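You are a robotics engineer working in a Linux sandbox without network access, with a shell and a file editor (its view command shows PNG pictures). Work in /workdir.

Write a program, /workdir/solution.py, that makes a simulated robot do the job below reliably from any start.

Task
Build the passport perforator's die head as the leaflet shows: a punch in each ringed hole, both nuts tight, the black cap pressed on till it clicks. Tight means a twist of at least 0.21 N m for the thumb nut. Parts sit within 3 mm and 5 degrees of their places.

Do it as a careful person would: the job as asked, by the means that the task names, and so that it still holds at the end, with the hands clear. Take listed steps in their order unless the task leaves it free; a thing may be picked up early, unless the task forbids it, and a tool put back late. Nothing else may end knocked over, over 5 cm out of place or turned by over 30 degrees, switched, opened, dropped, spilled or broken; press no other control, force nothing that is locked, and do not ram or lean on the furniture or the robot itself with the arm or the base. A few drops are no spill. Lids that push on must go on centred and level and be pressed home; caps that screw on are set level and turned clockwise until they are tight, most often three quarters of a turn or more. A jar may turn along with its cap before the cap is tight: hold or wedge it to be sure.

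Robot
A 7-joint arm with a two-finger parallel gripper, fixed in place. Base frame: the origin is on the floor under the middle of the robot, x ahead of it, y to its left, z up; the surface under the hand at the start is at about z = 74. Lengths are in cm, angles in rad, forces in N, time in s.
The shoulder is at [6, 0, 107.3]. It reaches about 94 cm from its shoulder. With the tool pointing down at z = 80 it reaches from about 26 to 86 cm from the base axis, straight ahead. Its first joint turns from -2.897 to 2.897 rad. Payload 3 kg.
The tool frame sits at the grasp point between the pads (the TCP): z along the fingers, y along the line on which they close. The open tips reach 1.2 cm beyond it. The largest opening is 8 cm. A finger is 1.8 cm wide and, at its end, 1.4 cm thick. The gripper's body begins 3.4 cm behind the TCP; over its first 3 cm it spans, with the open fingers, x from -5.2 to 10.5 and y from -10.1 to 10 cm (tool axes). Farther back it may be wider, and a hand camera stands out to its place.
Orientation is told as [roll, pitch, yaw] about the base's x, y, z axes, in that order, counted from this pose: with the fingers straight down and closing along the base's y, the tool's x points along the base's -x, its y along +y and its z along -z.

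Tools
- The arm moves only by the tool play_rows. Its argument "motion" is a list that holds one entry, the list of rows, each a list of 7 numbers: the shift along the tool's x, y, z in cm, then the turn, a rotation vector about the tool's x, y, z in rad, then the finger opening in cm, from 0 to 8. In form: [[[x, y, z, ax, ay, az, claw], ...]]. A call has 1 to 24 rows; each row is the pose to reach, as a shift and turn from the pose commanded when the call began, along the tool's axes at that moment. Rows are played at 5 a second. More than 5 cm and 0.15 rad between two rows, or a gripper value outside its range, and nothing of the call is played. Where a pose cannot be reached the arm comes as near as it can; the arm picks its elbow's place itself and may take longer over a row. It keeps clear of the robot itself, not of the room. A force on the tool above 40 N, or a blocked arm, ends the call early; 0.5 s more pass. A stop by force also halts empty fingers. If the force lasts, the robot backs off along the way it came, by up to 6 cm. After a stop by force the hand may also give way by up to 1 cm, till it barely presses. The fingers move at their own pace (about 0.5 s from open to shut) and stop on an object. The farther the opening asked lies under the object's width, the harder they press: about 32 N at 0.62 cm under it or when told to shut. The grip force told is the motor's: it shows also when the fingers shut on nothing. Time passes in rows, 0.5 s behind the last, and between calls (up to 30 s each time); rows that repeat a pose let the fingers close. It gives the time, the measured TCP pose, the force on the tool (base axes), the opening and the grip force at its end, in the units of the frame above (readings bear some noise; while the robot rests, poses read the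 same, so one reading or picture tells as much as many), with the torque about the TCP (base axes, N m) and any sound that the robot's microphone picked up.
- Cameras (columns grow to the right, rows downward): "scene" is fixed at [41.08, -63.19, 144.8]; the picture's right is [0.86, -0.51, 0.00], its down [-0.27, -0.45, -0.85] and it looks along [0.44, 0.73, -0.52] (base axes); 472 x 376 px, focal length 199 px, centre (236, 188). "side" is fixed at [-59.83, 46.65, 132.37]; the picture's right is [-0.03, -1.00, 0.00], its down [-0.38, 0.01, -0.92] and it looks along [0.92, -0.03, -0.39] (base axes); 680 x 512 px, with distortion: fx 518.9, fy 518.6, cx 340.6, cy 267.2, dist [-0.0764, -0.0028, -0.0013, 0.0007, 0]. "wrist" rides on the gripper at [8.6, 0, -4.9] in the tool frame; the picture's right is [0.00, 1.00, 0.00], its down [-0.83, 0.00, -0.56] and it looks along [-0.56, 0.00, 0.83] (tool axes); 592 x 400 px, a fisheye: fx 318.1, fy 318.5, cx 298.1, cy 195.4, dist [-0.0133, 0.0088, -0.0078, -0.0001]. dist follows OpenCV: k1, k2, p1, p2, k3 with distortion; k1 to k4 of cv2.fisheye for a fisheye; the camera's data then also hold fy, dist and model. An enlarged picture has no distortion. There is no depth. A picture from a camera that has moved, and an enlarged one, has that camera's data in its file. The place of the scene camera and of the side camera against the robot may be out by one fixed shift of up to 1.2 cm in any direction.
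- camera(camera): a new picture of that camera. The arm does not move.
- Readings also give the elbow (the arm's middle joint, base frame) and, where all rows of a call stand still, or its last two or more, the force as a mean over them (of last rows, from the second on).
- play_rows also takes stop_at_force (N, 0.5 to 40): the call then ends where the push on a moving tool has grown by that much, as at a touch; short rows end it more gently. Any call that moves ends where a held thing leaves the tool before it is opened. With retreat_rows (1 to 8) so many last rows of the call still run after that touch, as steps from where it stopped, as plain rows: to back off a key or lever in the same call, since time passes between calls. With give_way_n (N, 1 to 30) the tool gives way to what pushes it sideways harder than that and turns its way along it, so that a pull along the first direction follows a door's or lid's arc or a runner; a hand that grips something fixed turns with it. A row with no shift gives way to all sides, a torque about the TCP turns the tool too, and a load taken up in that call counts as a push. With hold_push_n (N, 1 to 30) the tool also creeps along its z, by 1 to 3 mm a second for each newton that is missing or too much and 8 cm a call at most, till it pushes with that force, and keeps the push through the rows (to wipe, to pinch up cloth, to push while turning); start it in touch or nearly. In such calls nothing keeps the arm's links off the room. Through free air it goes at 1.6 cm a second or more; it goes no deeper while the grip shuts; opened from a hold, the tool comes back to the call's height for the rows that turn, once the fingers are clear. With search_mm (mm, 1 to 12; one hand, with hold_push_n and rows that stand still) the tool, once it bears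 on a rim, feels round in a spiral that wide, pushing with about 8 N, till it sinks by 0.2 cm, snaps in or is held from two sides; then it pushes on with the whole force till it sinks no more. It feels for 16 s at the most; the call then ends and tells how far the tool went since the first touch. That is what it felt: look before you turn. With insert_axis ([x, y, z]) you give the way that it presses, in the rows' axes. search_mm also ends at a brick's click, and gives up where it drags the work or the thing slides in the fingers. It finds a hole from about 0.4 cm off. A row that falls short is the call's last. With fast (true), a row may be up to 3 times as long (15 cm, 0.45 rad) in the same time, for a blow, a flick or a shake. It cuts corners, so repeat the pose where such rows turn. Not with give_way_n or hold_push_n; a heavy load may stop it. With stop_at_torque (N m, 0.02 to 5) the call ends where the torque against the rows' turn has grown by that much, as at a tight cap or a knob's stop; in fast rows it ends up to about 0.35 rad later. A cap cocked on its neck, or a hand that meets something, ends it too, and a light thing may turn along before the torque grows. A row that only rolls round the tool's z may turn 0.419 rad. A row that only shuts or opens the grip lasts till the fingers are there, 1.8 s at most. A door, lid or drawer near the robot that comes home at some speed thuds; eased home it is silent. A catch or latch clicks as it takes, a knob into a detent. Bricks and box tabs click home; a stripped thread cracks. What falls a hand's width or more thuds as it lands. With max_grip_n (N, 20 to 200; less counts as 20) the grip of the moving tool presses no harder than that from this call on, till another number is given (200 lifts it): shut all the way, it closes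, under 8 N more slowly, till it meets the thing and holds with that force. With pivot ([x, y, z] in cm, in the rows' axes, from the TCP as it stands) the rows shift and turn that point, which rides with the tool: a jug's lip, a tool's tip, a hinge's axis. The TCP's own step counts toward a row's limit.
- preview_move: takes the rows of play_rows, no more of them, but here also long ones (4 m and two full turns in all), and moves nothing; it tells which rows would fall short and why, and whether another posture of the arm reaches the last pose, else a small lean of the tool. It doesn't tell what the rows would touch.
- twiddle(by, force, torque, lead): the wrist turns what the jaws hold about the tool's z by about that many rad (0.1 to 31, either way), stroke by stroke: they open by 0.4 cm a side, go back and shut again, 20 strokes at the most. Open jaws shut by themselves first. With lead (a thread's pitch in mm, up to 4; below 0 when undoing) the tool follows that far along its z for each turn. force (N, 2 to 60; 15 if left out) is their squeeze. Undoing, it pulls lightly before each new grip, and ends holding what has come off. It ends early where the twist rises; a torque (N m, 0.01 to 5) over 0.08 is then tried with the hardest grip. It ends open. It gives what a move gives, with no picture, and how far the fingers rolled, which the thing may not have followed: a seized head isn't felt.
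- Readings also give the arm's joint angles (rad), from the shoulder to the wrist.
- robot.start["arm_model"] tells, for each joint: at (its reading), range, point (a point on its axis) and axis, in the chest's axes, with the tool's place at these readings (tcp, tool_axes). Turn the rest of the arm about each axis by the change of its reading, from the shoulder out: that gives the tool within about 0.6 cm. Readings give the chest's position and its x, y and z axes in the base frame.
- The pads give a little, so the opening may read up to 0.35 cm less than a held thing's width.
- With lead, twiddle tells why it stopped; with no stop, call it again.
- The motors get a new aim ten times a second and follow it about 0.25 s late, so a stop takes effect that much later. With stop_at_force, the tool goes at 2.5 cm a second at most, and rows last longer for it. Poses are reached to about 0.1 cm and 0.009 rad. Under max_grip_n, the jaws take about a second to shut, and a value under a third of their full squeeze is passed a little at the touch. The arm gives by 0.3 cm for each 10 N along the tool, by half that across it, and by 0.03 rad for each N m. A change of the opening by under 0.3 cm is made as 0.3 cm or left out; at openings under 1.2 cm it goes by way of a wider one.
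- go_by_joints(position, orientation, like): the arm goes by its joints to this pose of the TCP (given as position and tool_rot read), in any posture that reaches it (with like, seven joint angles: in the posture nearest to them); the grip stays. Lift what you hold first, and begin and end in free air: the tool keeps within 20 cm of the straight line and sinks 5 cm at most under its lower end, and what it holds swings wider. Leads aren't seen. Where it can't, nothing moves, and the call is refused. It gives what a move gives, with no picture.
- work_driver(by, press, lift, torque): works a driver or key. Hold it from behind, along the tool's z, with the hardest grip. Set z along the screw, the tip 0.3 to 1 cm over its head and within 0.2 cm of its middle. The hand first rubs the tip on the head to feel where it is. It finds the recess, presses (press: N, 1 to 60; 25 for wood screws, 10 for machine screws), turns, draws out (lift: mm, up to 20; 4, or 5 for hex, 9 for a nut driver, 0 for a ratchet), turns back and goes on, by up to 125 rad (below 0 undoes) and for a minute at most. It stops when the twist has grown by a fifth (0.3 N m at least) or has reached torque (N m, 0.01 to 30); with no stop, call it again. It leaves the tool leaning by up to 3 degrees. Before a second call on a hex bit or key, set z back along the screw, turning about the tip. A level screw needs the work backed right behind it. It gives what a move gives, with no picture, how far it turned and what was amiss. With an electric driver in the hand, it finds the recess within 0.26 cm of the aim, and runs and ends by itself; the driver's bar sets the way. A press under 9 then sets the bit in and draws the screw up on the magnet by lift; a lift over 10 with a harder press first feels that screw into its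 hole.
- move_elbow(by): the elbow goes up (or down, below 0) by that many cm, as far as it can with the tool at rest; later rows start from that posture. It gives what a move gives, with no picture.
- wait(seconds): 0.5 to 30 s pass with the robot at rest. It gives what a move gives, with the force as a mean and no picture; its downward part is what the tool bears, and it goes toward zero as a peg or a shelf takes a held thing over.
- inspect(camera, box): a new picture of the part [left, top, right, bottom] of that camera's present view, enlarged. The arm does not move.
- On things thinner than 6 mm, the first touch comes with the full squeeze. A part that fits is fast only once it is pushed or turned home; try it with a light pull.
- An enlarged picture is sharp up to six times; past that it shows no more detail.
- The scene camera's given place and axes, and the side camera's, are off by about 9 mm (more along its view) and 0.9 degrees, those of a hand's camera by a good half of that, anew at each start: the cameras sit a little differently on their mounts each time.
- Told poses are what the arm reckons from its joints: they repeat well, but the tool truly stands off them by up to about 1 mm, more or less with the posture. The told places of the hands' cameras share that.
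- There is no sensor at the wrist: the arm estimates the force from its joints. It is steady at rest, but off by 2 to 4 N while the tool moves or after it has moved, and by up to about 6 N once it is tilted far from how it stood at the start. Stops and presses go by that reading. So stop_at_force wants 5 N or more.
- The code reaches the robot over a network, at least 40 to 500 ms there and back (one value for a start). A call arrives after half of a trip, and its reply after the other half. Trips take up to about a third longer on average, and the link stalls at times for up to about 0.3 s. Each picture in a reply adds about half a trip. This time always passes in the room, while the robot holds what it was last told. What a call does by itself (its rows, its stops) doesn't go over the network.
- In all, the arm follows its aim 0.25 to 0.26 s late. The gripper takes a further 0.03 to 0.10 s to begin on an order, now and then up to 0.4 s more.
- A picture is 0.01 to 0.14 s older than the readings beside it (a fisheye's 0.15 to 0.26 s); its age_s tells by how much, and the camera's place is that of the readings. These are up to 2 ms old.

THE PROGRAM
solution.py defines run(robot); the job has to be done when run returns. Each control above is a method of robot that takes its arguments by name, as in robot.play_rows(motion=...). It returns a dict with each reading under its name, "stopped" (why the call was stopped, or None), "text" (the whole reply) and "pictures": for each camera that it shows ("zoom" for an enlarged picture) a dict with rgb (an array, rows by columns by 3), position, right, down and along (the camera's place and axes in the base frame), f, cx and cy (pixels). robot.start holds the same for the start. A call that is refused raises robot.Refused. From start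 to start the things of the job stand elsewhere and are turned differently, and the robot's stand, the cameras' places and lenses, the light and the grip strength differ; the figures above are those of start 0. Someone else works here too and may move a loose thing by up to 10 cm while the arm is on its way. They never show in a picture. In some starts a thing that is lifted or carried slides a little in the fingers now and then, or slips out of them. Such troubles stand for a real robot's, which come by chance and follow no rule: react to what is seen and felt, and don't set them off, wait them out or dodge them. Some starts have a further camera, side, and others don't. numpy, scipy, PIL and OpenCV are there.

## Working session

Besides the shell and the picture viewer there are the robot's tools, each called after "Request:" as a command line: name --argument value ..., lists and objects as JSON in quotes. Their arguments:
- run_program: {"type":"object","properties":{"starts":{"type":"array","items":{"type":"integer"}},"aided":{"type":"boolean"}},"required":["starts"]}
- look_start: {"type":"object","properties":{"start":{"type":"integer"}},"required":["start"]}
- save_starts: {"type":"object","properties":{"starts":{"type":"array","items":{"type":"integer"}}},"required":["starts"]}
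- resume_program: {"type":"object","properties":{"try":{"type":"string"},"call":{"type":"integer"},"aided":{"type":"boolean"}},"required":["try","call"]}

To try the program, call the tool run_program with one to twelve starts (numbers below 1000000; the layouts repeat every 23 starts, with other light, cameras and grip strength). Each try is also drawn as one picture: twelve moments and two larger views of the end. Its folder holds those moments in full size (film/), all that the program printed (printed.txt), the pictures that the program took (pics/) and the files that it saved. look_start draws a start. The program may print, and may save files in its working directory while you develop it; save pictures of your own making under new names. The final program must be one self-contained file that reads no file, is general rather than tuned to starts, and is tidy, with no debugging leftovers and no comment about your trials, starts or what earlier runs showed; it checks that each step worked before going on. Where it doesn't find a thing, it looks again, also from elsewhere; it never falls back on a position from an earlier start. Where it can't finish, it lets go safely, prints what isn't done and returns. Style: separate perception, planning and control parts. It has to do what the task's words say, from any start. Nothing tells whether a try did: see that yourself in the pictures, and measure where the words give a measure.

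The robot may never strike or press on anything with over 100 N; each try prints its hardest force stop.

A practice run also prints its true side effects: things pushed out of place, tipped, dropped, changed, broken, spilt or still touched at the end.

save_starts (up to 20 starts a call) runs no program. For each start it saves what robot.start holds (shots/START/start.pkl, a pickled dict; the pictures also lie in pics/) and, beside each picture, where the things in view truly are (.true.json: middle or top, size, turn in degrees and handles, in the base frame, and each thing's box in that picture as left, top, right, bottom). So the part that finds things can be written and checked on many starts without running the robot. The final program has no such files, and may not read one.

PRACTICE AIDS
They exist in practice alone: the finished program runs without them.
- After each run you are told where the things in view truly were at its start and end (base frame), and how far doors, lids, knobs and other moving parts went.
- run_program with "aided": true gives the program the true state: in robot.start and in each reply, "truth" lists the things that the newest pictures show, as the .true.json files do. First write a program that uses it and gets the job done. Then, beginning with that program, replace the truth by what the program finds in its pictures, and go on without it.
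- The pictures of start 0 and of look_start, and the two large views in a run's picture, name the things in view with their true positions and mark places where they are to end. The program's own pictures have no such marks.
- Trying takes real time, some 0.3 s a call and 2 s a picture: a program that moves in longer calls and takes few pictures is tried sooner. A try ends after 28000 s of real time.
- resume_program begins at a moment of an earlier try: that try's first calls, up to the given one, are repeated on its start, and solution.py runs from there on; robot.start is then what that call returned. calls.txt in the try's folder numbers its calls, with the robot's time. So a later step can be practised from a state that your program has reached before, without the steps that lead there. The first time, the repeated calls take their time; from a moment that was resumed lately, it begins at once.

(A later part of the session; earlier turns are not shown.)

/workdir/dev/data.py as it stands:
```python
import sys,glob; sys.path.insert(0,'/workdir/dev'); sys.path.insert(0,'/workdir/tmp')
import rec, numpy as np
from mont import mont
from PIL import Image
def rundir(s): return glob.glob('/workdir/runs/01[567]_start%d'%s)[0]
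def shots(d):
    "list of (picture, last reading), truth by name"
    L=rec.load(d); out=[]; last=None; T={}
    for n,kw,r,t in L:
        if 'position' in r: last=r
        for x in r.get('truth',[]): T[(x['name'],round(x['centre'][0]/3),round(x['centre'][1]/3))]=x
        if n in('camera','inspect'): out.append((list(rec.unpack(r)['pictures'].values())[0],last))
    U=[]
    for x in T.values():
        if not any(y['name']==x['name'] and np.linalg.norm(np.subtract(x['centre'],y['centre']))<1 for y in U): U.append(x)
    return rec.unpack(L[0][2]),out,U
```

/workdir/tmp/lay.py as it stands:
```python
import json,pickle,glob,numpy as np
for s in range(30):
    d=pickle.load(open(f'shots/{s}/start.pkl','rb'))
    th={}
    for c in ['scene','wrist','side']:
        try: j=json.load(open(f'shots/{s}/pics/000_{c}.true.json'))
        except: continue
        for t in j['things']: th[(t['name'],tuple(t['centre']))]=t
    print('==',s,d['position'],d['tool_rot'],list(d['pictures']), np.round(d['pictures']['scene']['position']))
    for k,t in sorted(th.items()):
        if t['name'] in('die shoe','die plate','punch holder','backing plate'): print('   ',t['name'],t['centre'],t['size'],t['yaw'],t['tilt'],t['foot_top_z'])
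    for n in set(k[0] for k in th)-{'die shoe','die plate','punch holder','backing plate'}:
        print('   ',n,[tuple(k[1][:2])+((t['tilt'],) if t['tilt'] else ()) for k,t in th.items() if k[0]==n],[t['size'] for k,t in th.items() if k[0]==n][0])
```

```bash
cd /workdir; cat src/70_job.py; cat dev/wrap.py dev/build.sh dev/tr.sh
```

```text
class Handler:
    """Looks round, travels, picks parts up and sets them down."""

    SURVEY_HEIGHT = TABLE + 30.5
    SURVEY_RINGS = ((42, 0.0, 0.25), (58, -1.5, 0.35), (68, -3.0, 0.45))
    SURVEY_STEP = 0.37

    def __init__(self, robot):
        self.arm = Arm(robot)
        self.eye = Eye(robot, self.arm)
        self.kinematics = Kinematics(robot.start)
        self.scene = Scene()

    def planner(self, *but):
        return Planner(self.kinematics, self.scene.others(*but), self.arm.aim)

    def go(self, pose, claw=None):
        """Travels to a pose, clear of all things, and keeps the elbow up."""
        claw = self.arm.claw if claw is None else claw
        for _ in range(3):
            path = self.planner().route(pose, max(claw, self.arm.gap), self.arm.load)
            if path is None:
                raise Mishap("there is no free way")
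            arrived = self.arm.play(path + [pose], [claw] * (len(path) + 1))
            if self.arm.stopped:
                raise Mishap(f"the arm was stopped on its way ({self.arm.stopped})")
            joints = self.kinematics.solve(self.arm.aim)
            if joints is not None and abs(joints - self.arm.joints).max() > (0.4 if arrived else 0.1):
                self.arm.swing(self.arm.aim, joints)
            if arrived:
                return
        raise Mishap("the arm doesn't get there")

    def lookout(self, pose, points, shifts):
        """The pose, shifted as little as needed for the camera to see the points past the load."""
        planner, load = self.planner(), self.arm.load

        def cost(tool):
            room = min(planner.clearance(tool, self.arm.gap, 1.0), planner.load_clearance(tool, load, 1.0))
            shown = Outlook(tool, self.arm.gap, self.eye.mount, load).shows(points).mean()
            return planner.strain(tool) + 0.05 * tool.distance(pose) - 3 * shown - 5 * room

        return min((pose.shifted(shift) for shift in shifts), key=cost)

    def ring_views(self, ring, bearings):
        """Views from high up along an arc round the shoulder, from the nearer end on."""
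        radius, spin, pitch = ring
        here = self.kinematics.bearing(self.arm.aim.p)
        views = []
        for bearing in sorted((b for b in bearings if abs(b) < 2.5), reverse=here > np.mean(bearings)):
            pose = self.kinematics.from_polar(radius, bearing, self.SURVEY_HEIGHT, spin, pitch)
            if self.arm.swing(pose, self.kinematics.solve(pose)):
                views.append(self.eye.view())
        return views

    def survey(self):
        """Finds with a first sweep which way the things on the table lie, then each of them."""
        here = self.kinematics.bearing(self.arm.aim.p)
        swept = here + self.SURVEY_STEP * np.arange(-2, 3)
        views = self.ring_views(self.SURVEY_RINGS[0], swept)
        spots = [spot for spot in calibrate(self.eye.mount, views) if abs(spot[2] - TABLE - 12) < 16 and 35 < np.hypot(*spot[:2]) < 100]
        middle = np.percentile([self.kinematics.bearing(spot) for spot in spots], (5, 95)).mean() if len(spots) > 10 else here
        bearings = middle + self.SURVEY_STEP * np.arange(-2.5, 3)
        further = [b for b in bearings if abs(swept - b).min() > 0.6 * self.SURVEY_STEP]
        views += self.ring_views(self.SURVEY_RINGS[0], further) if further else []
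        for ring in self.SURVEY_RINGS[1:]:
            views += self.ring_views(ring, bearings)
        corners = np.array([self.kinematics.from_polar(r, middle + b, 0, 0).p[:2] for r in (24, 100) for b in np.linspace(-1.2, 1.2, 9)])
        self.scene.survey(views, corners.min(0), corners.max(0))

    def look_round(self, centre, radius=16.0):
        """Looks at a place from several sides and brings the scene up to date there."""
        centre = np.array([*centre[:2], TABLE + 1])
        views = []
        for pose in self.planner().viewpoints(centre, 1.7 * radius, 8.0):
            if self.arm.load:
                pose = self.lookout(pose, centre + circle(radius / 2, 0)[0], circle(12, 0, count=8)[0].tolist() + [0 * UP])
            self.go(pose, None if self.arm.load else 8.0)
            views.append(self.eye.view())
        if views:
            self.scene.revise(views, centre, radius)

    def all_in_place(self, target):
        """Whether a view from here still shows the target, and the things round it, in their places."""
        views = [self.eye.view()]
        neighbours = [thing for thing in self.scene.near(target.middle, 14) if thing is not target and self.scene.in_sight(thing, views)]
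        return (self.scene.track(target, views, usual_doubt(target.shape, target.pose) / 2)
                and all(self.scene.still_there(thing, views) for thing in neighbours))

    def pick(self, thing, use_cost):
        """Takes a thing up; False if there is no way to grasp it."""
        seen_from = None
        for _ in range(4):
            grasp, _ = self.planner(thing).grasp(thing, use_cost)
            if grasp is None:
                return False
            hover = grasp.tool.raised(Planner.HOVER)
            if seen_from and seen_from.distance(hover) < 2.5 and seen_from.angle(hover) < 0.6:
                break
            self.go(hover, grasp.width + FINGER_ROOM)
            if not self.all_in_place(thing):
                raise Mishap(f"things have moved round the {thing.shape.name}", thing.middle)
            seen_from = hover
        self.go(hover, grasp.width + FINGER_ROOM) if seen_from.distance(hover) > 2.5 else self.arm.move(hover)
        if self.arm.feel(grasp.tool.raised(-0.05 * (grasp.width == PLATE_WIDTH)), 0.5) > 0.3:
            raise Mishap(f"the fingers didn't get down round the {thing.shape.name}", thing.middle)
        self.arm.set_fingers(0.0)
        if not -0.4 < self.arm.gap - grasp.width < 0.3:
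            raise Mishap(f"the fingers didn't shut on the {thing.shape.name}", thing.middle)
        self.arm.load = Load(thing, self.arm.pose.inverse() @ thing.pose, grasp.width)
        self.scene.take(thing)
        self.arm.move(hover)
        return True

    def track_load(self, views):
        """Finds from views how the load sits in the fingers."""
        thing, tool = self.arm.load.thing, self.arm.pose
        thing.pose = tool @ self.arm.load.grip
        frame = dict(axes=tool.R, pivot=tool(0.4 * UP) - thing.pose.p)
        for doubt in ((0.12, 0.1, 0.12, 0.02, 0.04, 0.01), (0.4, 0.1, 0.4, 0.05, 0.2, 0.03)):
            if self.scene.track(thing, views, doubt, **frame):
                self.arm.load.grip = tool.inverse() @ thing.pose
                return True
        return False

    def release(self, rise):
        """Lets go of the load where it is and draws the hand up."""
        load, self.arm.load = self.arm.load, None
        load.thing.pose = self.arm.pose @ load.grip
        self.scene.put(load.thing)
        self.arm.set_fingers(load.width + FINGER_ROOM)
        self.arm.move(self.arm.aim.raised(rise))

    def set_aside(self):
        """Puts the load on a free spot of the table, upright if it can be, else on its side."""
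        load, planner = self.arm.load, self.planner()
        shape = load.thing.shape
        for tilt in [0] * (shape is not PUNCH) + RESTING_TILTS.get(shape, []):
            for spot in itertools.islice(planner.free_spots(shape, self.scene.table, self.arm.pose.p), 12):
                goals = [spot @ Pose.level(0, 0, 0, yaw) @ pose for yaw in np.arange(12 if tilt else 1) * np.pi / 6
                         for pose in spun(resting(shape, tilt, 0), shape)]
                placing, _ = planner.placing(load, goals, 4.0, 2.0)
                if placing:
                    tool = (placing.goal @ load.grip.inverse()).raised(placing.drop)
                    self.go(tool.raised(Planner.HOVER))
                    self.arm.feel(tool.raised(-0.1), 0.3)
                    self.release(Planner.HOVER)
                    load.thing.pose = placing.goal
                    return
        raise Mishap(f"there is no free spot for the {shape.name}")

    def recover(self, place):
        """Gets the hand clear after a mishap; looks round where something may have changed."""
        if self.arm.load and abs(self.arm.gap - self.arm.load.width) > 0.6:
            place = self.arm.pose.p
            self.arm.load, self.scene.held = None, []
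        if not self.arm.load:
            self.arm.set_fingers(min(8.0, max(self.arm.claw, self.arm.gap + FINGER_ROOM)))
        low = self.planner().height(self.arm.pose, self.arm.gap, self.arm.load)
        self.arm.move(self.arm.aim.raised(np.clip(POST_TOP + 1.5 - low, 0.5, 10)))
        if place is not None:
            self.look_round(place)


class Job:
    """Builds the die head step by step."""

    PITCH = 0.125
    NUT_SEAT = 7.5
    TRIES = 6

    def __init__(self, robot):
        self.hand = Handler(robot)
        self.arm, self.eye, self.scene = self.hand.arm, self.hand.eye, self.hand.scene
        self.refused = robot.Refused

    def steps(self):
        """The leaflet's steps in their order: what is done, and how."""
        seats = [(f"seat a {seat.shape.name}", partial(self.fill, seat)) for group in ASSEMBLY for seat in group]
        nuts = [(f"{verb} thumb nut {k + 1}", partial(action, k))
                for verb, action in (("run down", self.run_down), ("tighten", self.tighten)) for k in range(len(POSTS))]
        return [("find the parts", self.find_parts), *seats[:-1], *nuts, seats[-1], ("press the cap home", self.press_cap)]

    def run(self):
        steps = self.steps()
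        try:
            while steps:
                self.persist(steps[0][1])
                steps.pop(0)
        except (Mishap, self.refused) as trouble:
            print(f"Stopped, as {trouble.args[0]}. Not done: {', '.join(name for name, _ in steps)}.")
        else:
            print("The die head is built.")
        self.stand_clear()

    def persist(self, step):
        """Tries a step till it works, with a recovery after each mishap."""
        trouble = None
        for _ in range(self.TRIES):
            try:
                if trouble:
                    self.hand.recover(trouble.args[1] if len(trouble.args) > 1 else None)
                return step()
            except Mishap as mishap:
                trouble = mishap
        raise trouble

    def stand_clear(self):
        try:
            if self.arm.load:
                self.hand.recover(None)
            if self.arm.load:
                self.hand.set_aside()
            self.arm.move(self.arm.aim.raised(np.clip(TABLE + 22 - self.arm.aim.p[2], 0, 12)))
        except (Mishap, self.refused) as trouble:
            print(f"The hand isn't clear, as {trouble.args[0]}.")

    def find_parts(self):
        self.hand.survey()
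        if not self.scene.all(SHOE):
            raise Mishap("the die shoe isn't in sight")

    def base(self, shape):
        return (self.scene.all(SHOE) if shape is SHOE else [thing for thing in self.scene.seated if thing.shape is shape])[0]

    def placing(self, seat, load, planner, every=1):
        goals = spun(seat.pose(self.base(seat.base)), seat.shape)
        return planner.placing(load, goals[::every], seat.entry, seat.drop)

    def fetch(self, seat):
        """Takes up a part for the seat, with a grasp that suits the seat if there is one."""
        parts = self.scene.loose(seat.shape)
        if not parts:
            raise Mishap(f"no loose {seat.shape.name} is in sight")
        for part in sorted(parts, key=lambda part: -self.hand.kinematics.polar(part.pose)[0]):
            planner = self.hand.planner(part)
            if self.hand.pick(part, lambda load: min(4.0, self.placing(seat, load, planner, 3 if seat.shape.round else 1)[1])):
                return
        raise Mishap(f"the {seat.shape.name} can't be grasped")

    def fill(self, seat):
        """Puts a part on the seat."""
        for _ in range(4):
            if not self.arm.load:
                self.fetch(seat)
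            placing = self.sight(seat)
            if placing:
                part = self.arm.load.thing
                self.insert(seat, placing)
                return self.confirm(seat, part)
            self.hand.set_aside()
        raise Mishap(f"no grasp of the {seat.shape.name} suits its seat")

    def sight(self, seat):
        """Brings the load over the seat and measures both; gives the placing, or None if the grasp doesn't suit."""
        load, base = self.arm.load, self.base(seat.base)
        for _ in range(3):
            placing, _ = self.placing(seat, load, self.hand.planner())
            if placing is None:
                return None
            hover = (placing.goal @ load.grip.inverse()).raised(seat.entry + 1.6)
            self.hand.go(hover if seat.shape.round else self.plate_lookout(hover))
            on_base = base.pose.inverse() @ placing.goal
            views = [self.eye.view()]
            if seat.shape.round:
                views.append(self.eye.close_up(placing.goal.p + (seat.entry + 1.6) * UP, 3.2))
            if not self.hand.track_load(views):
                raise Mishap(f"the {seat.shape.name} doesn't show in the fingers")
            if not self.scene.track_stack(views, base):
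                raise Mishap("the stack isn't in its place", base.middle)
            placing, _ = self.hand.planner().placing(load, [base.pose @ on_base], seat.entry, seat.drop)
            if placing and (placing.goal @ load.grip.inverse()).angle(hover) < 0.15:
                return placing
        return None

    def plate_lookout(self, hover):
        """A pose near the hover from which the plate doesn't hide the posts."""
        shoe = self.base(SHOE).pose
        posts = shoe(np.vstack([circle(0.7, z, x)[0] for x in POSTS for z in (POST_TOP - 1, POST_TOP)]))
        return self.hand.lookout(hover, posts, np.outer((-7.5, -6, -4.5, 4.5, 6, 7.5), shoe.R[:, 1]))

    def insert(self, seat, placing):
        """Lowers the load into the seat and lets go."""
        tool = placing.goal @ self.arm.load.grip.inverse()
        self.arm.move(tool.raised(seat.entry + 1.6))
        self.arm.line_up(tool.raised(seat.entry + 0.3))
        for _ in range(4):
            self.arm.feel(Pose((*self.arm.aim.p[:2], tool.p[2] + max(placing.drop, 0.05)), self.arm.aim.R), 0.25)
            if self.arm.pose.p[2] - tool.p[2] - placing.drop < 0.3:
                return self.hand.release(max(4.0, seat.entry - placing.drop))
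            self.arm.wiggle()
        raise Mishap(f"the {seat.shape.name} doesn't go home")

    def confirm(self, seat, part):
        """Checks by a view that the part has come to rest in its seat."""
        base = self.base(seat.base)
        part.pose = Pose(seat.pose(base).p, min(spun(seat.pose(base), part.shape), key=part.pose.angle).R)
        self.scene.seated.append(part)
        views = [self.eye.view()]
        self.scene.track_stack(views)
        pose = self.scene.locate(part, views, (0.04, 0.04, 0.3, 0.01, 0.01, 0.005))
        if pose is None or pose.distance(part.pose) > 0.35:
            self.scene.seated.remove(part)
            raise Mishap(f"the {part.shape.name} isn't in its seat", base.middle)

    def nut(self, number):
        return [thing for thing in self.scene.seated if thing.shape is NUT][number]

    def over_nut(self, nut, spin, rise=0.0):
        return Pose(nut.pose.p + (1.55 + rise) * UP, hand_axes(self.hand.kinematics.bearing(nut.pose.p) - spin))

    def gauge(self, nut):
        """Looks at a nut from above it; tells how far it has yet to go down."""
        self.hand.go(self.over_nut(nut, self.hand.kinematics.spin(self.arm.aim), 4.0), 3.8)
        views = [self.eye.view(), self.eye.close_up(nut.middle, 3.0)]
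        plate = self.base(BACKING_PLATE)
        if not self.scene.track_stack(views) or not self.scene.track(nut, views, (0.02, 0.02, 0.25, 0, 0, 0)):
            raise Mishap("the thumb nut doesn't show on its post", nut.middle)
        return plate.pose.inverse()(nut.pose.p)[2] - 0.6

    def strokes(self, nut, angle):
        """Turns a nut clockwise by the angle, stroke by stroke, following it down."""
        kinematics = self.hand.kinematics
        offset = self.arm.joints[6] - kinematics.spin(self.arm.pose)
        low, high = kinematics.low[6] - offset + 0.25, kinematics.high[6] - offset - 0.25
        count = int(angle / (high - low)) + 1
        stroke = angle / count
        low = np.clip(kinematics.spin(self.arm.aim), low, high - stroke)
        self.hand.go(self.over_nut(nut, low, 3.0), 3.8)
        if self.arm.feel(self.over_nut(nut, low)) > 0.3:
            raise Mishap("the fingers didn't get down round the thumb nut")
        spins = np.linspace(low, low + stroke, int(stroke / 0.4) + 2)
        for number in range(count):
            if number:
                self.arm.play([self.over_nut(nut, spin) for spin in spins[::-1]], [3.8] * len(spins))
            sink = (spins - low) * self.PITCH / (2 * np.pi)
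            if not self.arm.play([self.over_nut(nut, spin, -depth) for spin, depth in zip(spins, sink)], [0.0] * len(spins)):
                raise Mishap(f"turning the thumb nut was stopped ({self.arm.stopped})")
            nut.pose = nut.pose.raised(-sink[-1])
        self.arm.set_fingers(3.8)

    def run_down(self, number):
        """Screws a nut down to just over the plate, so that neither nut tips the plate."""
        nut = self.nut(number)
        for _ in range(3):
            height = self.gauge(nut)
            if height < 0.22:
                return
            self.strokes(nut, (height - 0.08) / self.PITCH * 2 * np.pi)
        raise Mishap("the thumb nut doesn't run down")

    def tighten(self, number):
        """Turns a nut till the twist has risen, then once more with the full grip."""
        nut = self.nut(number)
        self.gauge(nut)
        if self.arm.feel(self.over_nut(nut, self.hand.kinematics.spin(self.arm.aim))) > 0.3:
            raise Mishap("the fingers didn't get down round the thumb nut")
        for _ in range(2):
            self.arm.twiddle(by=12.0, lead=10 * self.PITCH, torque=0.3)
            if self.arm.stopped:
                break
        self.gauge(nut)
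        self.strokes(nut, 2.0)
        if self.gauge(nut) > 0.15:
            raise Mishap("the thumb nut isn't down on the plate")

    def press_cap(self):
        """Presses on the cap with the shut fingers, ever harder till it clicks."""
        cap = self.base(CAP)
        spin = self.hand.kinematics.spin(self.arm.aim)
        top = Pose(cap.pose.p + (CAP.height + 1.2) * UP, hand_axes(self.hand.kinematics.bearing(cap.pose.p) - spin))
        self.hand.go(top.raised(2.5), 0.0)
        self.arm.sounds.clear()
        for force in (20, 28, 36):
            self.arm.move(top.raised(0.5))
            self.arm.feel(top.raised(-1.6), 0.1, force)
            if self.arm.sounds:
                break
        self.arm.move(top.raised(4.0))
        if not self.arm.sounds:
            raise Mishap("the cap doesn't click")


def run(robot):
    Job(robot).run()

# ---------------- dev wrapper (not part of the final program) ----------------
import sys as _sys, time as _time, traceback as _tb, pickle as _pk
_sys.path.insert(0,'/workdir/dev')
import rec as _rec
np.set_printoptions(precision=2,suppress=True,linewidth=250)
cv2.setNumThreads(1)
_T=open('trace.txt','w'); _S={'r':None,'t':0,'depth':0,'fits':open('fits.pkl','wb')}
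def _f(x):
    if isinstance(x,Pose): return '%s/%s'%(x.p,np.array(hand_angles(x.R)) if x.R[2,2]<-.3 else turn_vector(x.R))
    if isinstance(x,Thing): return '%s@%s'%(x.shape.name,x.pose.p)
    if isinstance(x,Seat): return '%s%s'%(x.shape.name,np.array(x.place))
    if isinstance(x,Placing): return 'drop %.2f %s'%(x.drop,_f(x.goal))
    if isinstance(x,float): return '%.2f'%x
    if isinstance(x,list) and x and isinstance(x[0],View): return '%dv'%len(x)
    if callable(x): return '.'
    return str(x)[:60]
def _log(*a): print('%4d %6.1f'%(_S['r'].n,_S['r'].time),' '*_S['depth'],*a,file=_T,flush=True)
def _wrap(cls,name,pre=True,post=None):
    f=getattr(cls,name)
    def g(self,*a,**k):
        if pre: _log('>',name,*map(_f,a))
        _S['depth']+=1
        try: r=f(self,*a,**k)
        except Mishap as e:
            if not getattr(e,'seen',0): e.seen=1; _log('MISHAP',*e.args); print('%d M:'%_S['r'].n,e.args[0][:70])
            raise
        finally: _S['depth']-=1
        if post: post(self,r,*a,**k)
        return r
    setattr(cls,name,g)
def _truth(shape,pose):
    mid=pose(UP*(4.5 if shape.height>8 else shape.height/2)); N={'stack':'die shoe','punch':'die punch','spring':'urethane spring','cap':'strike cap','plate rest':'die plate rest'}
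    c=[mid-x['centre'] for x in (_S['r'].truth or []) if x['name']==N.get(shape.name,shape.name)]
    return min(c,key=np.linalg.norm) if c else ''
_fit=Matcher.fit
def _fit2(self,pose,doubt):
    p,r=_fit(self,pose,doubt); caller=_sys._getframe(1).f_code.co_name
    if caller in('locate','still_there','track_stack'):
        _log('chk' if caller=='still_there' else 'fit',self.shape.name,'%.2f'%r,'d',p.p-pose.p,turn_vector(p.R@pose.R.T),'err',_truth(self.shape,p))
        _pk.dump(dict(n=_S['r'].n,caller=caller,shape=self.shape.name,views=[v.n for v in self.views],prior=(pose.p,pose.R),pose=(p.p,p.R),doubt=doubt,axes=self.axes,rating=r,others=[(t.shape.name,t.pose.p,t.pose.R) for t in self.others],mount=(self.views[0].mount.pose.p,self.views[0].mount.pose.R,self.views[0].mount.balance)),_S['fits']); _S['fits'].flush()
    return p,r
Matcher.fit=_fit2
_vi=View.__init__
def _vi2(self,*a): _vi(self,*a); self.n=_S['r'].n
View.__init__=_vi2
def _scene(self,r,*a,**k): _log('scene',len(self.things),'missing',[s.name for s in self.missing()],*[_f(t)+('T%.1f'%t.pose.tilt if t.pose.tilt>.05 else '') for t in self.things if t not in self.seated])
for _n in('fill','run_down','tighten','press_cap','confirm','insert','strokes'): _wrap(Job,_n)
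_wrap(Job,'sight',post=lambda s,r,*a:_log('=',_f(r),'grip',_f(s.arm.load.grip)))
_wrap(Job,'gauge',pre=False,post=lambda s,r,*a:_log('gauge %.2f'%r))
_wrap(Job,'fetch',pre=False)
for _n in('pick','set_aside','recover','look_round','release'): _wrap(Handler,_n)
_wrap(Handler,'go',pre=False,post=lambda s,r,*a:_log('went',_f(s.arm.pose),'e',s.arm.pose.p-a[0].p,'q',np.array(s.arm.joints)[[2,3,4,6]]))
_wrap(Scene,'survey',pre=False,post=_scene); _wrap(Scene,'revise',pre=False,post=_scene)
_wrap(Arm,'feel',pre=False,post=lambda s,r,*a:_log('feel e',s.pose.p-a[0].p,(s.stopped or '')[:50]))
_wrap(Arm,'line_up',pre=False,post=lambda s,r,*a:_log('lined',s.pose.p-a[0].p,turn_vector(s.pose.R@a[0].R.T)*10))
_wrap(Arm,'swing',pre=False,post=lambda s,r,*a:_log('swung') if _S['r'].n>45 else 0)
_wrap(Scene,'move_stack',pre=False,post=lambda s,r,*a:_log('stack',a[0].shape.name,a[1].p,'%.3f'%a[1].yaw,'err',_truth(a[0].shape,a[1])))
_wrap(Arm,'wiggle'); _wrap(Arm,'set_fingers',pre=False,post=lambda s,r,*a:_log('fingers',a[0],s.gap))
_wrap(Arm,'twiddle',pre=False,post=lambda s,r,*a,**k:_log('twiddle',s.stopped))
_run=run
def run(robot):
    _S['r']=r=_rec.Rec(robot); t=_time.time(); c=_time.process_time()
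    try: _run(r)
    except Exception: print(_tb.format_exc()[-900:])
    print('calls %d sim %.0f real %.0f cpu %.0f'%(r.n,r.time,_time.time()-t,_time.process_time()-c),'MB',__import__('resource').getrusage(0).ru_maxrss//1024)
#!/bin/bash
# build.sh [dev]  -> solution.py
cd /workdir
python - "$@" <<'PY'
import glob,sys
parts=[open(f).read().strip('\n') for f in sorted(glob.glob('src/[0-9]*.py'))]
text=parts[0]+'\n'+'\n\n\n'.join(parts[1:])+'\n'
if 'dev' in sys.argv: text+=open('dev/wrap.py').read()
compile(text,'solution.py','exec'); open('solution.py','w').write(text); print(len(text.splitlines()),'lines')
PY
#!/bin/bash
# tr.sh run from to [width]
cut -c1-${4:-175} /workdir/runs/$1/trace.txt | awk -v a=$2 -v b=$3 '$1>=a && $1<=b' | sed -e 's/  */ /g' -e 's/\[ /[/g' -e 's/ \]/]/g' -e 's/-0\. /0 /g' -e 's/0\. /0 /g' -e 's/-0\.\]/0]/g' -e 's/0\.\]/0]/g' -e 's/\([^0-9]\)0\./\1./g'
```

```bash
cd /workdir; dev/tr.sh 021_start19 336 350; echo; dev/tr.sh 021_start19 405 455 230 | head -70
```

```text
 336 611.8 fingers 3.8 3.8
 338 615.8 swung
 338 615.8 went [39.07 38.34 86.96]/[-.92 0 0] e [-.01 .01 0] q [0 2.38 0 1.78]
 340 615.8 fit stack .49 d [.03 -.05 -.15] [0 0 .01] err [.04 -.02 -.15]
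 340 615.8 stack die shoe [44.75 42.38 73.85] .629 err [.04 -.02 -.15]
 340 615.8 fit thumb nut .64 d [-.01 .02 -.07] [0 0 0] err [-.04 -.03 -.1]
 340 615.8 gauge .01
 340 615.8 > run_down 1
 341 619.0 went [50.39 46.47 87.75]/[-.97 .01 .01] e [0 -.04 .08] q [-.01 1.86 .01 1.77]
 343 619.0 fit stack .53 d [.01 .01 -.15] [0 0 0] err [.06 -.01 -.15]
 343 619.0 stack die shoe [44.77 42.39 73.85] .632 err [.06 -.01 -.15]
 343 619.0 fit thumb nut .69 d [-.02 .01 .01] [0 0 0] err [-.02 .04 -.13]
 343 619.0 gauge .76
 343 619.0 > strokes thumb nut@[50.38 46.54 82.12] 34.19
 346 630.6 MISHAP the arm was stopped (the force on the tool passed its limit at 40 N (the readings are from after the stop); the commanded pose is now the measured one)
 346 630.6 > recover None
 347 631.6 fingers 4.8 4.79
 348 632.6 > run_down 1
 350 636.2 swung
 350 636.2 went [50.43 46.56 87.69]/[-2.3 0 0] e [.05 .02 .02] q [.05 1.85 -.04 -3.15]

 405 866.2 fit stack .54 d [.1 .13 -.18] [0 0 .01] err [.08 0 -.18]
 405 866.2 stack die shoe [44.78 42.4 73.82] .631 err [.08 0 -.18]
 405 866.2 fit thumb nut .69 d [-.02 .02 .01] [0 0 0] err [-.06 .11 -.03]
 405 866.2 gauge .10
 405 866.2 > fill cap[0 0 .7]
 405 866.2 > pick cap@[24.27 -40.67 74.] .
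 408 878.1 swung
 408 878.1 went [24.38 -40.77 81.88]/[-2.88 0 0] e [.11 -.1 .23] q [-.01 2.57 -.01 1.74]
 409 878.1 fit cap -.02 d [-.07 -.06 0] [0 0 0] err [-58.81 -73.93 .05]
 409 878.1 MISHAP things have moved round the cap [24.27 -40.67 74.95]
 409 878.1 > recover [24.27 -40.67 74.95]
 410 879.4 fingers 4.84 4.86
 411 880.6 > look_round [24.27 -40.67 74.95]
 412 883.4 went [26.09 -39.42 93.67]/[-2.55 .25 0] e [0 .03 -.02] q [-.1 2.53 .35 1.12]
 414 887.5 went [22.58 -36.97 93.4]/[-1.15 .15 0] e [-.03 .01 .02] q [-.15 2.58 -.02 .02]
 416 891.5 went [21.34 -41.73 93.48]/[.35 .2 0] e [.01 .02 -.08] q [-.24 2.55 -.33 -1.26]
 418 895.7 went [23.86 -39.18 93.75]/[1.85 .45 0] e [.02 -.01 -.01] q [-.32 2.82 -.83 -2.34]
 419 895.7 fit stack .56 d [.17 -.01 .02] [0 0 0] err [.25 0 .02]
 419 895.7 stack die shoe [44.95 42.39 74.02] .632 err [.25 0 .02]
 419 895.7 fit cap .03 d [.1 -.12 0] [0 0 0] err [-58.64 -73.99 .05]
 419 895.7 scene 20 missing [] die shoe@[44.95 42.39 74.02] leaflet@[62.01 52.46 74.]T.5 punch block@[70.71 28.29 74.] plate rest@[30.74 67.65 74.] cap@[3.04 -26.73 75.4]T1.6
 419 895.7 > fill cap[0 0 .7]
 419 895.7 > pick cap@[3.04 -26.73 75.4] .
 421 909.3 went [3.72 -26.32 81.68]/[-2.65 .78 0] e [0 .05 0] q [-.37 2.73 .65 .16]
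 422 909.3 fit cap .03 d [.05 .06 0] [0 0 .06] err [-79.1 -59.38 .5]
 422 909.3 MISHAP things have moved round the cap [3.88 -26.28 75.4]
 422 909.3 > recover [3.88 -26.28 75.4]
 423 910.5 fingers 4.76 4.75
 424 911.7 > look_round [3.88 -26.28 75.4]
 425 915.6 went [5.52 -34.08 93.69]/[-3.05 .24 0] e [.1 -.02 0] q [-.12 2.85 .3 1.16]
 427 920.2 went [3.52 -30.25 93.45]/[-1.65 .15 0] e [-.04 -.03 .07] q [-.18 2.89 -.1 .08]
 429 924.8 went [.13 -33.8 93.51]/[-.15 .19 0] e [-.01 -.01 -.05] q [-.29 2.85 -.47 -1.18]
 433 933.0 MISHAP the arm doesn't get there
 433 933.0 > recover None
 434 933.9 fingers 8.0 7.94
 435 934.9 > fill cap[0 0 .7]
 435 934.9 > pick cap@[3.04 -26.73 75.4] .
 438 947.6 swung
 438 947.6 went [3.7 -26.33 81.7]/[-2.64 .78 0] e [-.02 .04 .02] q [-.11 2.73 .61 .19]
 439 947.6 fit cap .03 d [-.05 .04 0] [0 0 .1] err [-79.22 -59.36 .5]
 439 947.6 MISHAP things have moved round the cap [3.88 -26.28 75.4]
 439 947.6 > recover [3.88 -26.28 75.4]
 440 948.8 fingers 4.84 4.83
 441 950.0 > look_round [3.88 -26.28 75.4]
 442 953.9 went [5.44 -34.12 93.69]/[-3.06 .24 0] e [.02 -.06 0] q [.08 2.84 .4 1.09]
 444 958.5 went [3.64 -30.25 93.35]/[-1.65 .15 0] e [.08 -.03 -.03] q [.01 2.9 .01 -.01]
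 446 963.1 went [.09 -33.77 93.54]/[-.15 .19 0] e [-.05 .02 -.02] q [-.08 2.86 -.35 -1.26]
 450 972.0 MISHAP the arm doesn't get there
 450 972.0 > recover None
 451 973.0 fingers 8.0 8.02
 452 973.8 MISHAP the arm was stopped (out of reach)
```

```bash
cd /workdir; cat dev/calls.py dev/pic.py dev/rec.py dev/ed.py; cat dev/lib.py | head -80
```

```text
import sys; sys.path.insert(0,'/workdir/dev')
import rec,glob,numpy as np
np.set_printoptions(precision=2,suppress=True,linewidth=200)
d=glob.glob('/workdir/runs/'+sys.argv[1]+'*')[0]; a,b=int(sys.argv[2]),int(sys.argv[3]); L=rec.load(d)
for i,(n,kw,r,t) in enumerate(L):
    if a<=i<=b:
        if 'joint angles' in r: print(i,n,len(kw['motion'][0]) if 'motion' in kw else '','t',r['time'],np.array(r['position']),'q',np.array(r['joint angles']),'F',np.array(r['ft_force']),r['finger_gap'],(r.get('stopped') or '')[:70])
        elif 'refused' in r: print(i,n,r['refused'])
        if 't' in sys.argv[4:]: print(r.get('text'))
"pic.py run call[,call...] [scale]: montage of the pictures of those calls with the fits made on them -> tmp/a.png"
import sys; sys.path.insert(0,'/workdir/dev')
from lib import *
d=glob.glob('/workdir/runs/'+sys.argv[1]+'*')[0]; L=rec.load(d); calls=[int(c) for c in sys.argv[2].split(',')]; scale=float(sys.argv[3]) if len(sys.argv)>3 else 1
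S={s.name:s for s in list(NAME.values())+[LEAFLET]}; F=[]
with open(d+'/fits.pkl','rb') as f:
    while True:
        try: F.append(pickle.load(f))
        except EOFError: break
st=rec.unpack(L[1][2]); m=Mount(toolpose(L[0][2]),st['pictures']['wrist']); ims=[]
for c in calls:
    last=[r for n,kw,r,t in L[:c] if 'position' in r][-1]; p=list(rec.unpack(L[c][2])['pictures'].values())[0]; v=View(p,toolpose(last),last['finger_gap'],m); T=[]
    for f in F:
        if c in f['views'] and f['shape'] in S and 'n' not in sys.argv[4:]: m.pose=Pose(*f['mount'][:2]); T.append(Thing(S[f['shape']],Pose(*f['pose'])))
    ims.append(draw(v,T,scale))
mont(ims,'/workdir/tmp/a.png',2 if len(ims)>1 else 1,1,[str(c) for c in calls])
"dev only: records every call of a try (log.pkl, one pickle after the other)"
import pickle, time, cv2, numpy as np
def pack(r):
    r=dict(r); pics={}
    for k,p in (r.get('pictures') or {}).items():
        p=dict(p); p['rgb']=cv2.imencode('.png',np.ascontiguousarray(p['rgb']),[cv2.IMWRITE_PNG_COMPRESSION,1])[1]; pics[k]=p
    r['pictures']=pics; return r
def unpack(r):
    r=dict(r); r['pictures']={k:dict(p,rgb=cv2.imdecode(p['rgb'],1)) for k,p in r.get('pictures',{}).items()}; return r
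def load(d):
    out=[]
    with open(d+'/log.pkl','rb') as f:
        while True:
            try: out.append(pickle.load(f))
            except (EOFError,pickle.UnpicklingError): return out
class Rec:
    def __init__(s,robot):
        s._r=robot; s.start=robot.start; s.Refused=robot.Refused; s._f=open('log.pkl','wb'); s.truth=robot.start.get('truth'); s.n=0; s.time=0; s._put('start',{},robot.start)
    def _put(s,n,kw,r): pickle.dump((n,kw,pack(r),time.time()),s._f); s._f.flush()
    def __getattr__(s,n):
        f=getattr(s._r,n)
        def call(**kw):
            s.n+=1
            try: r=f(**kw)
            except s.Refused as e: s._put(n,kw,{'refused':str(e)}); raise
            s._put(n,kw,r); s.time=r.get('time',s.time); s.truth=r.get('truth',s.truth); return r
        return call
def sub(p,*pairs):
    p='/workdir/'+p; s=open(p).read()
    for a,b in pairs:
        assert s.count(a)==1,(p,a,s.count(a))
        s=s.replace(a,b)
    open(p,'w').write(s)
def between(p,a,b,new):
    "replaces from the start of a up to (not including) b; b=None: to the end"
    p='/workdir/'+p; s=open(p).read(); assert s.count(a)==1,(p,a,s.count(a)); i=s.index(a); j=len(s) if b is None else s.index(b,i+1)
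    open(p,'w').write(s[:i]+new+s[j:])
"dev: the program's modules plus helpers"
import sys,glob,time,pickle; sys.path.insert(0,'/workdir/dev')
from data import *
for _f in sorted(glob.glob('/workdir/src/[1-9]*.py')): exec(compile(open(_f).read(),_f,'exec'))
np.set_printoptions(precision=3,suppress=True,linewidth=200)
def toolpose(r): return Pose(r['position'],Rotation.from_euler('xyz',r['tool_rot']).as_matrix()@FINGERS_DOWN)
def survey(s,cal=True):
    st,S,T=shots(rundir(s)); m=Mount(toolpose(st),st['pictures']['wrist']); V=[View(p,toolpose(r),r['finger_gap'],m) for p,r in S]; spots=None
    if cal:
        f='/workdir/tmp/cal%d.pkl'%s
        try: p,R,spots=pickle.load(open(f,'rb')); m.pose=Pose(p,R)
        except FileNotFoundError: spots=calibrate(m,V[:24]); pickle.dump((m.pose.p,m.pose.R,spots),open(f,'wb'))
    return st,V,T,m,spots
NAME={'die shoe':SHOE,'die plate':DIE_PLATE,'punch holder':HOLDER,'backing plate':BACKING_PLATE,'die punch':PUNCH,'urethane spring':SPRING,'thumb nut':NUT,'strike cap':CAP,'punch block':BLOCK,'die plate rest':REST}
def err(t,T):
    mid=t.pose(UP*(4.5 if t.shape is SHOE else t.shape.height/2)); c=[mid-x['centre'] for x in T if NAME.get(x['name']) is t.shape]
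    return min(c,key=np.linalg.norm) if c else None
def dump_things(L): return [(t.shape.name,t.pose.p,t.pose.R) for t in L]
def load_things(L):
    S={s.name:s for s in list(NAME.values())+[LEAFLET]}; return [Thing(S[n],Pose(p,R)) for n,p,R in L]
def scene(s):
    st,V,T,m,spots=survey(s); L,p,R,b=pickle.load(open('/workdir/tmp/scene%d.pkl'%s,'rb')); m.pose=Pose(p,R); m.balance=b
    return st,V,T,m,load_things(L)
def draw(view,things,scale=2,box=None,col=(255,0,255)):
    im=cv2.resize(view.rgb,None,fx=scale,fy=scale,interpolation=cv2.INTER_CUBIC)
    for t in things:
        S=Sighting(view,t.shape,t.pose,[o for o in things if o is not t])
        for u in (S.pixels+.5)*scale-.5: cv2.circle(im,(int(u[0]*16),int(u[1]*16)),12,col,-1,cv2.LINE_AA,4)
    if box is not None:
        c,h=box; u=((view.pixels(np.array(c,float))+.5)*scale).astype(int); h=int(h*scale); im=cv2.copyMakeBorder(im,h,h,h,h,cv2.BORDER_CONSTANT)[max(0,u[1]):u[1]+2*h,max(0,u[0]):u[0]+2*h]
    return Image.fromarray(im)
def best_view(V,c):
    c=np.array(c,float); return min((v for v in V if v.lens.covers(v.pixels(c),60) and v.shows(c[None])[0]),key=lambda v:np.linalg.norm(v.camera.p-c))
```

```bash
cd /workdir; dev/tr.sh 021_start19 0 45 900 | head; python dev/pic.py 021_start19 409,413 0.8; python dev/calls.py 021_start19 343 347; python dev/calls.py 021_start4 337 341; grep -n "MISHAP" runs/021_start13/trace.txt | cut -c1-200; python tmp/lay.py | head -30
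```

```text
 39 41.0 scene 20 missing [] die shoe@[44.73 42.46 74.] cap@[24.27 -40.67 74.] leaflet@[62.01 52.46 74.]T.5 punch block@[70.71 28.29 74.] punch holder@[30.78 67.7 75.37] backing plate@[29.6 80.51 75.02]T.1 die plate@[28.02 46.16 74.] spring@[50.58 31.17 74.] spring@[50.71 56.71 74.] plate rest@[30.74 67.65 74.] thumb nut@[58.97 29.5 74.] thumb nut@[66.85 11.76 74.] punch@[82.87 11.08 74.] punch@[76.03 17.88 74.] punch@[33.42 28.45 74.] punch@[75.91 33.52 74.] punch@[46.76 28.68 74.] punch@[56.68 36.65 74.] punch@[62.87 35.22 74.] punch@[56.06 12.39 74.]
 39 41.0 > fill die plate[0 0 1.8]
 39 41.0 > pick die plate@[28.02 46.16 74.] .
 40 76.3 went [28.63 46.83 81.27]/[-2.53 -.01 0] e [-.21 .08 -.16] q [-.13 2.31 .12 -2.72]
 41 76.3 fit die plate .82 d [.03 0 -.15] [.01 .01 0] err [.05 -.03 -.15]
 43 82.5 feel e [-.04 .08 .02] 
 44 84.0 fingers .0 5.59
 45 85.4 > sight die plate[0 0 1.8]
344 play_rows 24 t 625.3 [50.35 46.56 87.72] q [ 0.31  0.61  0.55  1.84 -0.43  0.81 -1.17] F [-0.5  0.3  2.1] 3.8 
345 play_rows 17 t 629.3 [50.33 46.54 86.68] q [ 0.08  0.75  0.83  1.81 -0.7   0.89 -2.75] F [-1.5  1.1  1.3] 3.8 
346 go_by_joints  t 630.6 [49.27 46.49 84.96] q [ 0.18  0.73  0.72  1.82 -0.6   0.88 -2.81] F [-0.4  1.5  1.7] 3.8 the force on the tool passed its limit at 40 N (the readings are from 
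347 play_rows 1 t 631.6 [49.27 46.48 84.95] q [ 0.18  0.73  0.72  1.82 -0.6   0.88 -2.81] F [0.  1.5 1.6] 4.79 
338 play_rows 24 t 615.1 [41.69 48.76 87.78] q [ 0.33  0.53  0.63  2.   -0.45  0.75 -1.18] F [ 0.6  0.5 -0.8] 3.74 
339 play_rows 17 t 619.4 [41.69 48.77 86.85] q [ 0.09  0.69  0.91  1.98 -0.74  0.83 -2.74] F [-0.3  1.4 -1.1] 3.74 
340 go_by_joints  t 621.1 [40.37 48.43 84.95] q [ 0.48  0.54  0.49  1.99 -0.41  0.77 -2.95] F [-0.6  1.1  0.9] 3.74 the force on the tool passed its limit at 47 N (the readings are from 
341 play_rows 1 t 622.1 [40.5  48.38 84.86] q [ 0.48  0.55  0.5   1.99 -0.41  0.77 -2.95] F [-0.7  0.5  0.9] 4.76 
25:  57  140.6    MISHAP the die plate doesn't go home
== 0 [44.98, 29.48, 101.73] [0.0, 0.0, 0.0] ['scene', 'wrist', 'side'] [ 41. -63. 145.]
    backing plate [25.2, 81.6, 75.9] [16.6, 5.6, 1.7] -8.0 7 [74.0, 77.8]
    die plate [33.6, 30.8, 74.3] [16.6, 5.6, 0.6] -66.0 0 [74.0, 74.6]
    die shoe [41.6, 42.2, 78.5] [18.0, 8.0, 9.0] 136.0 0 [74.0, 83.0]
    punch holder [18.3, 58.4, 75.5] [16.6, 5.6, 1.0] 86.0 12 [74.4, 76.6]
    urethane spring [(28.5, 50.4), (53.9, 36.6)] [2.0, 2.0, 2.5]
    die punch [(65.2, 18.5), (49.4, 53.2), (58.1, 48.2), (69.1, 17.6), (49.4, 25.3), (46.3, 18.9), (82.4, 34.1), (57.0, 42.2)] [1.3, 1.3, 3.8]
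    thumb nut [(80.7, 28.9), (59.2, 23.8)] [2.8, 2.8, 1.5]
== 1 [25.17, 38.98, 104.32] [0.0, -0.002, 0.002] ['scene', 'wrist', 'side'] [ 40. -48. 145.]
    backing plate [3.2, 70.7, 76.2] [16.6, 5.6, 1.7] 136.0 0 [75.4, 77.1]
    die plate [7.5, 53.9, 75.1] [16.6, 5.6, 0.6] 43.0 17 [74.0, 76.2]
    die shoe [24.6, 44.4, 78.5] [18.0, 8.0, 9.0] -178.0 0 [74.0, 83.0]
    punch holder [12.6, 71.2, 75.9] [16.6, 5.6, 1.0] -45.0 0 [75.4, 76.4]
    urethane spring [(42.5, 14.6), (34.6, 56.4)] [2.0, 2.0, 2.5]
    die punch [(64.2, 34.8), (60.1, 31.1), (70.5, 42.0), (74.3, 50.4), (33.7, 24.0), (41.2, 36.5), (46.5, 36.1), (33.4, 64.6)] [1.3, 1.3, 3.8]
    thumb nut [(48.1, 26.1), (62.5, 24.0)] [2.8, 2.8, 1.5]
== 2 [45.6, 26.86, 107.76] [0.0, 0.0, 0.0] ['scene', 'wrist', 'side'] [ 22.  64. 144.]
    backing plate [33.7, 64.6, 76.2] [16.6, 5.6, 1.7] -37.0 0 [75.4, 77.1]
    die plate [20.8, 47.3, 75.1] [16.6, 5.6, 0.6] 93.0 6 [74.0, 76.2]
    die shoe [49.7, 37.4, 78.5] [18.0, 8.0, 9.0] -148.0 0 [74.0, 83.0]
    punch holder [28.5, 57.5, 75.9] [16.6, 5.6, 1.0] -37.0 0 [75.4, 76.4]
    urethane spring [(58.2, 18.6), (52.2, 14.0)] [2.0, 2.0, 2.5]
    die punch [(75.8, 7.2), (49.2, 53.8), (41.3, 43.8), (40.1, 21.2), (78.4, 10.0), (68.9, 33.6), (52.8, 26.2), (61.4, 21.6)] [1.3, 1.3, 3.8]
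    thumb nut [(58.5, 32.7), (65.4, 14.9)] [2.8, 2.8, 1.5]
== 3 [9.0, 43.47, 101.04] [0.0, 0.0, 0.0] ['scene', 'wrist', 'side'] [ 40.  64. 144.]
    backing plate [27.4, 77.7, 76.2] [16.6, 5.6, 1.7] -10.0 0 [75.4, 77.1]
    die plate [20.0, 58.4, 75.6] [16.6, 5.6, 0.6] -32.0 17 [74.0, 77.2]
    die shoe [39.7, 35.7, 78.5] [18.0, 8.0, 9.0] -116.0 0 [74.0, 83.0]
    punch holder [34.4, 48.5, 74.5] [16.6, 5.6, 1.0] 56.0 0 [74.0, 75.0]
    urethane spring [(44.5, 56.9), (60.7, 13.2)] [2.0, 2.0, 2.5]Traceback (most recent call last):
  File "/workdir/tmp/lay.py", line 11, in <module>
    if t['name'] in('die shoe','die plate','punch holder','backing plate'): print('   ',t['name'],t['centre'],t['size'],t['yaw'],t['tilt'],t['foot_top_z'])
                                                                            ~~~~~^^^^^^^^^^^^^^^^^^^^^^^^^^^^^^^^^^^^^^^^^^^^^^^^^^^^^^^^^^^^^^^^^^^^^^^^^^
BrokenPipeError: [Errno 32] Broken pipe
```

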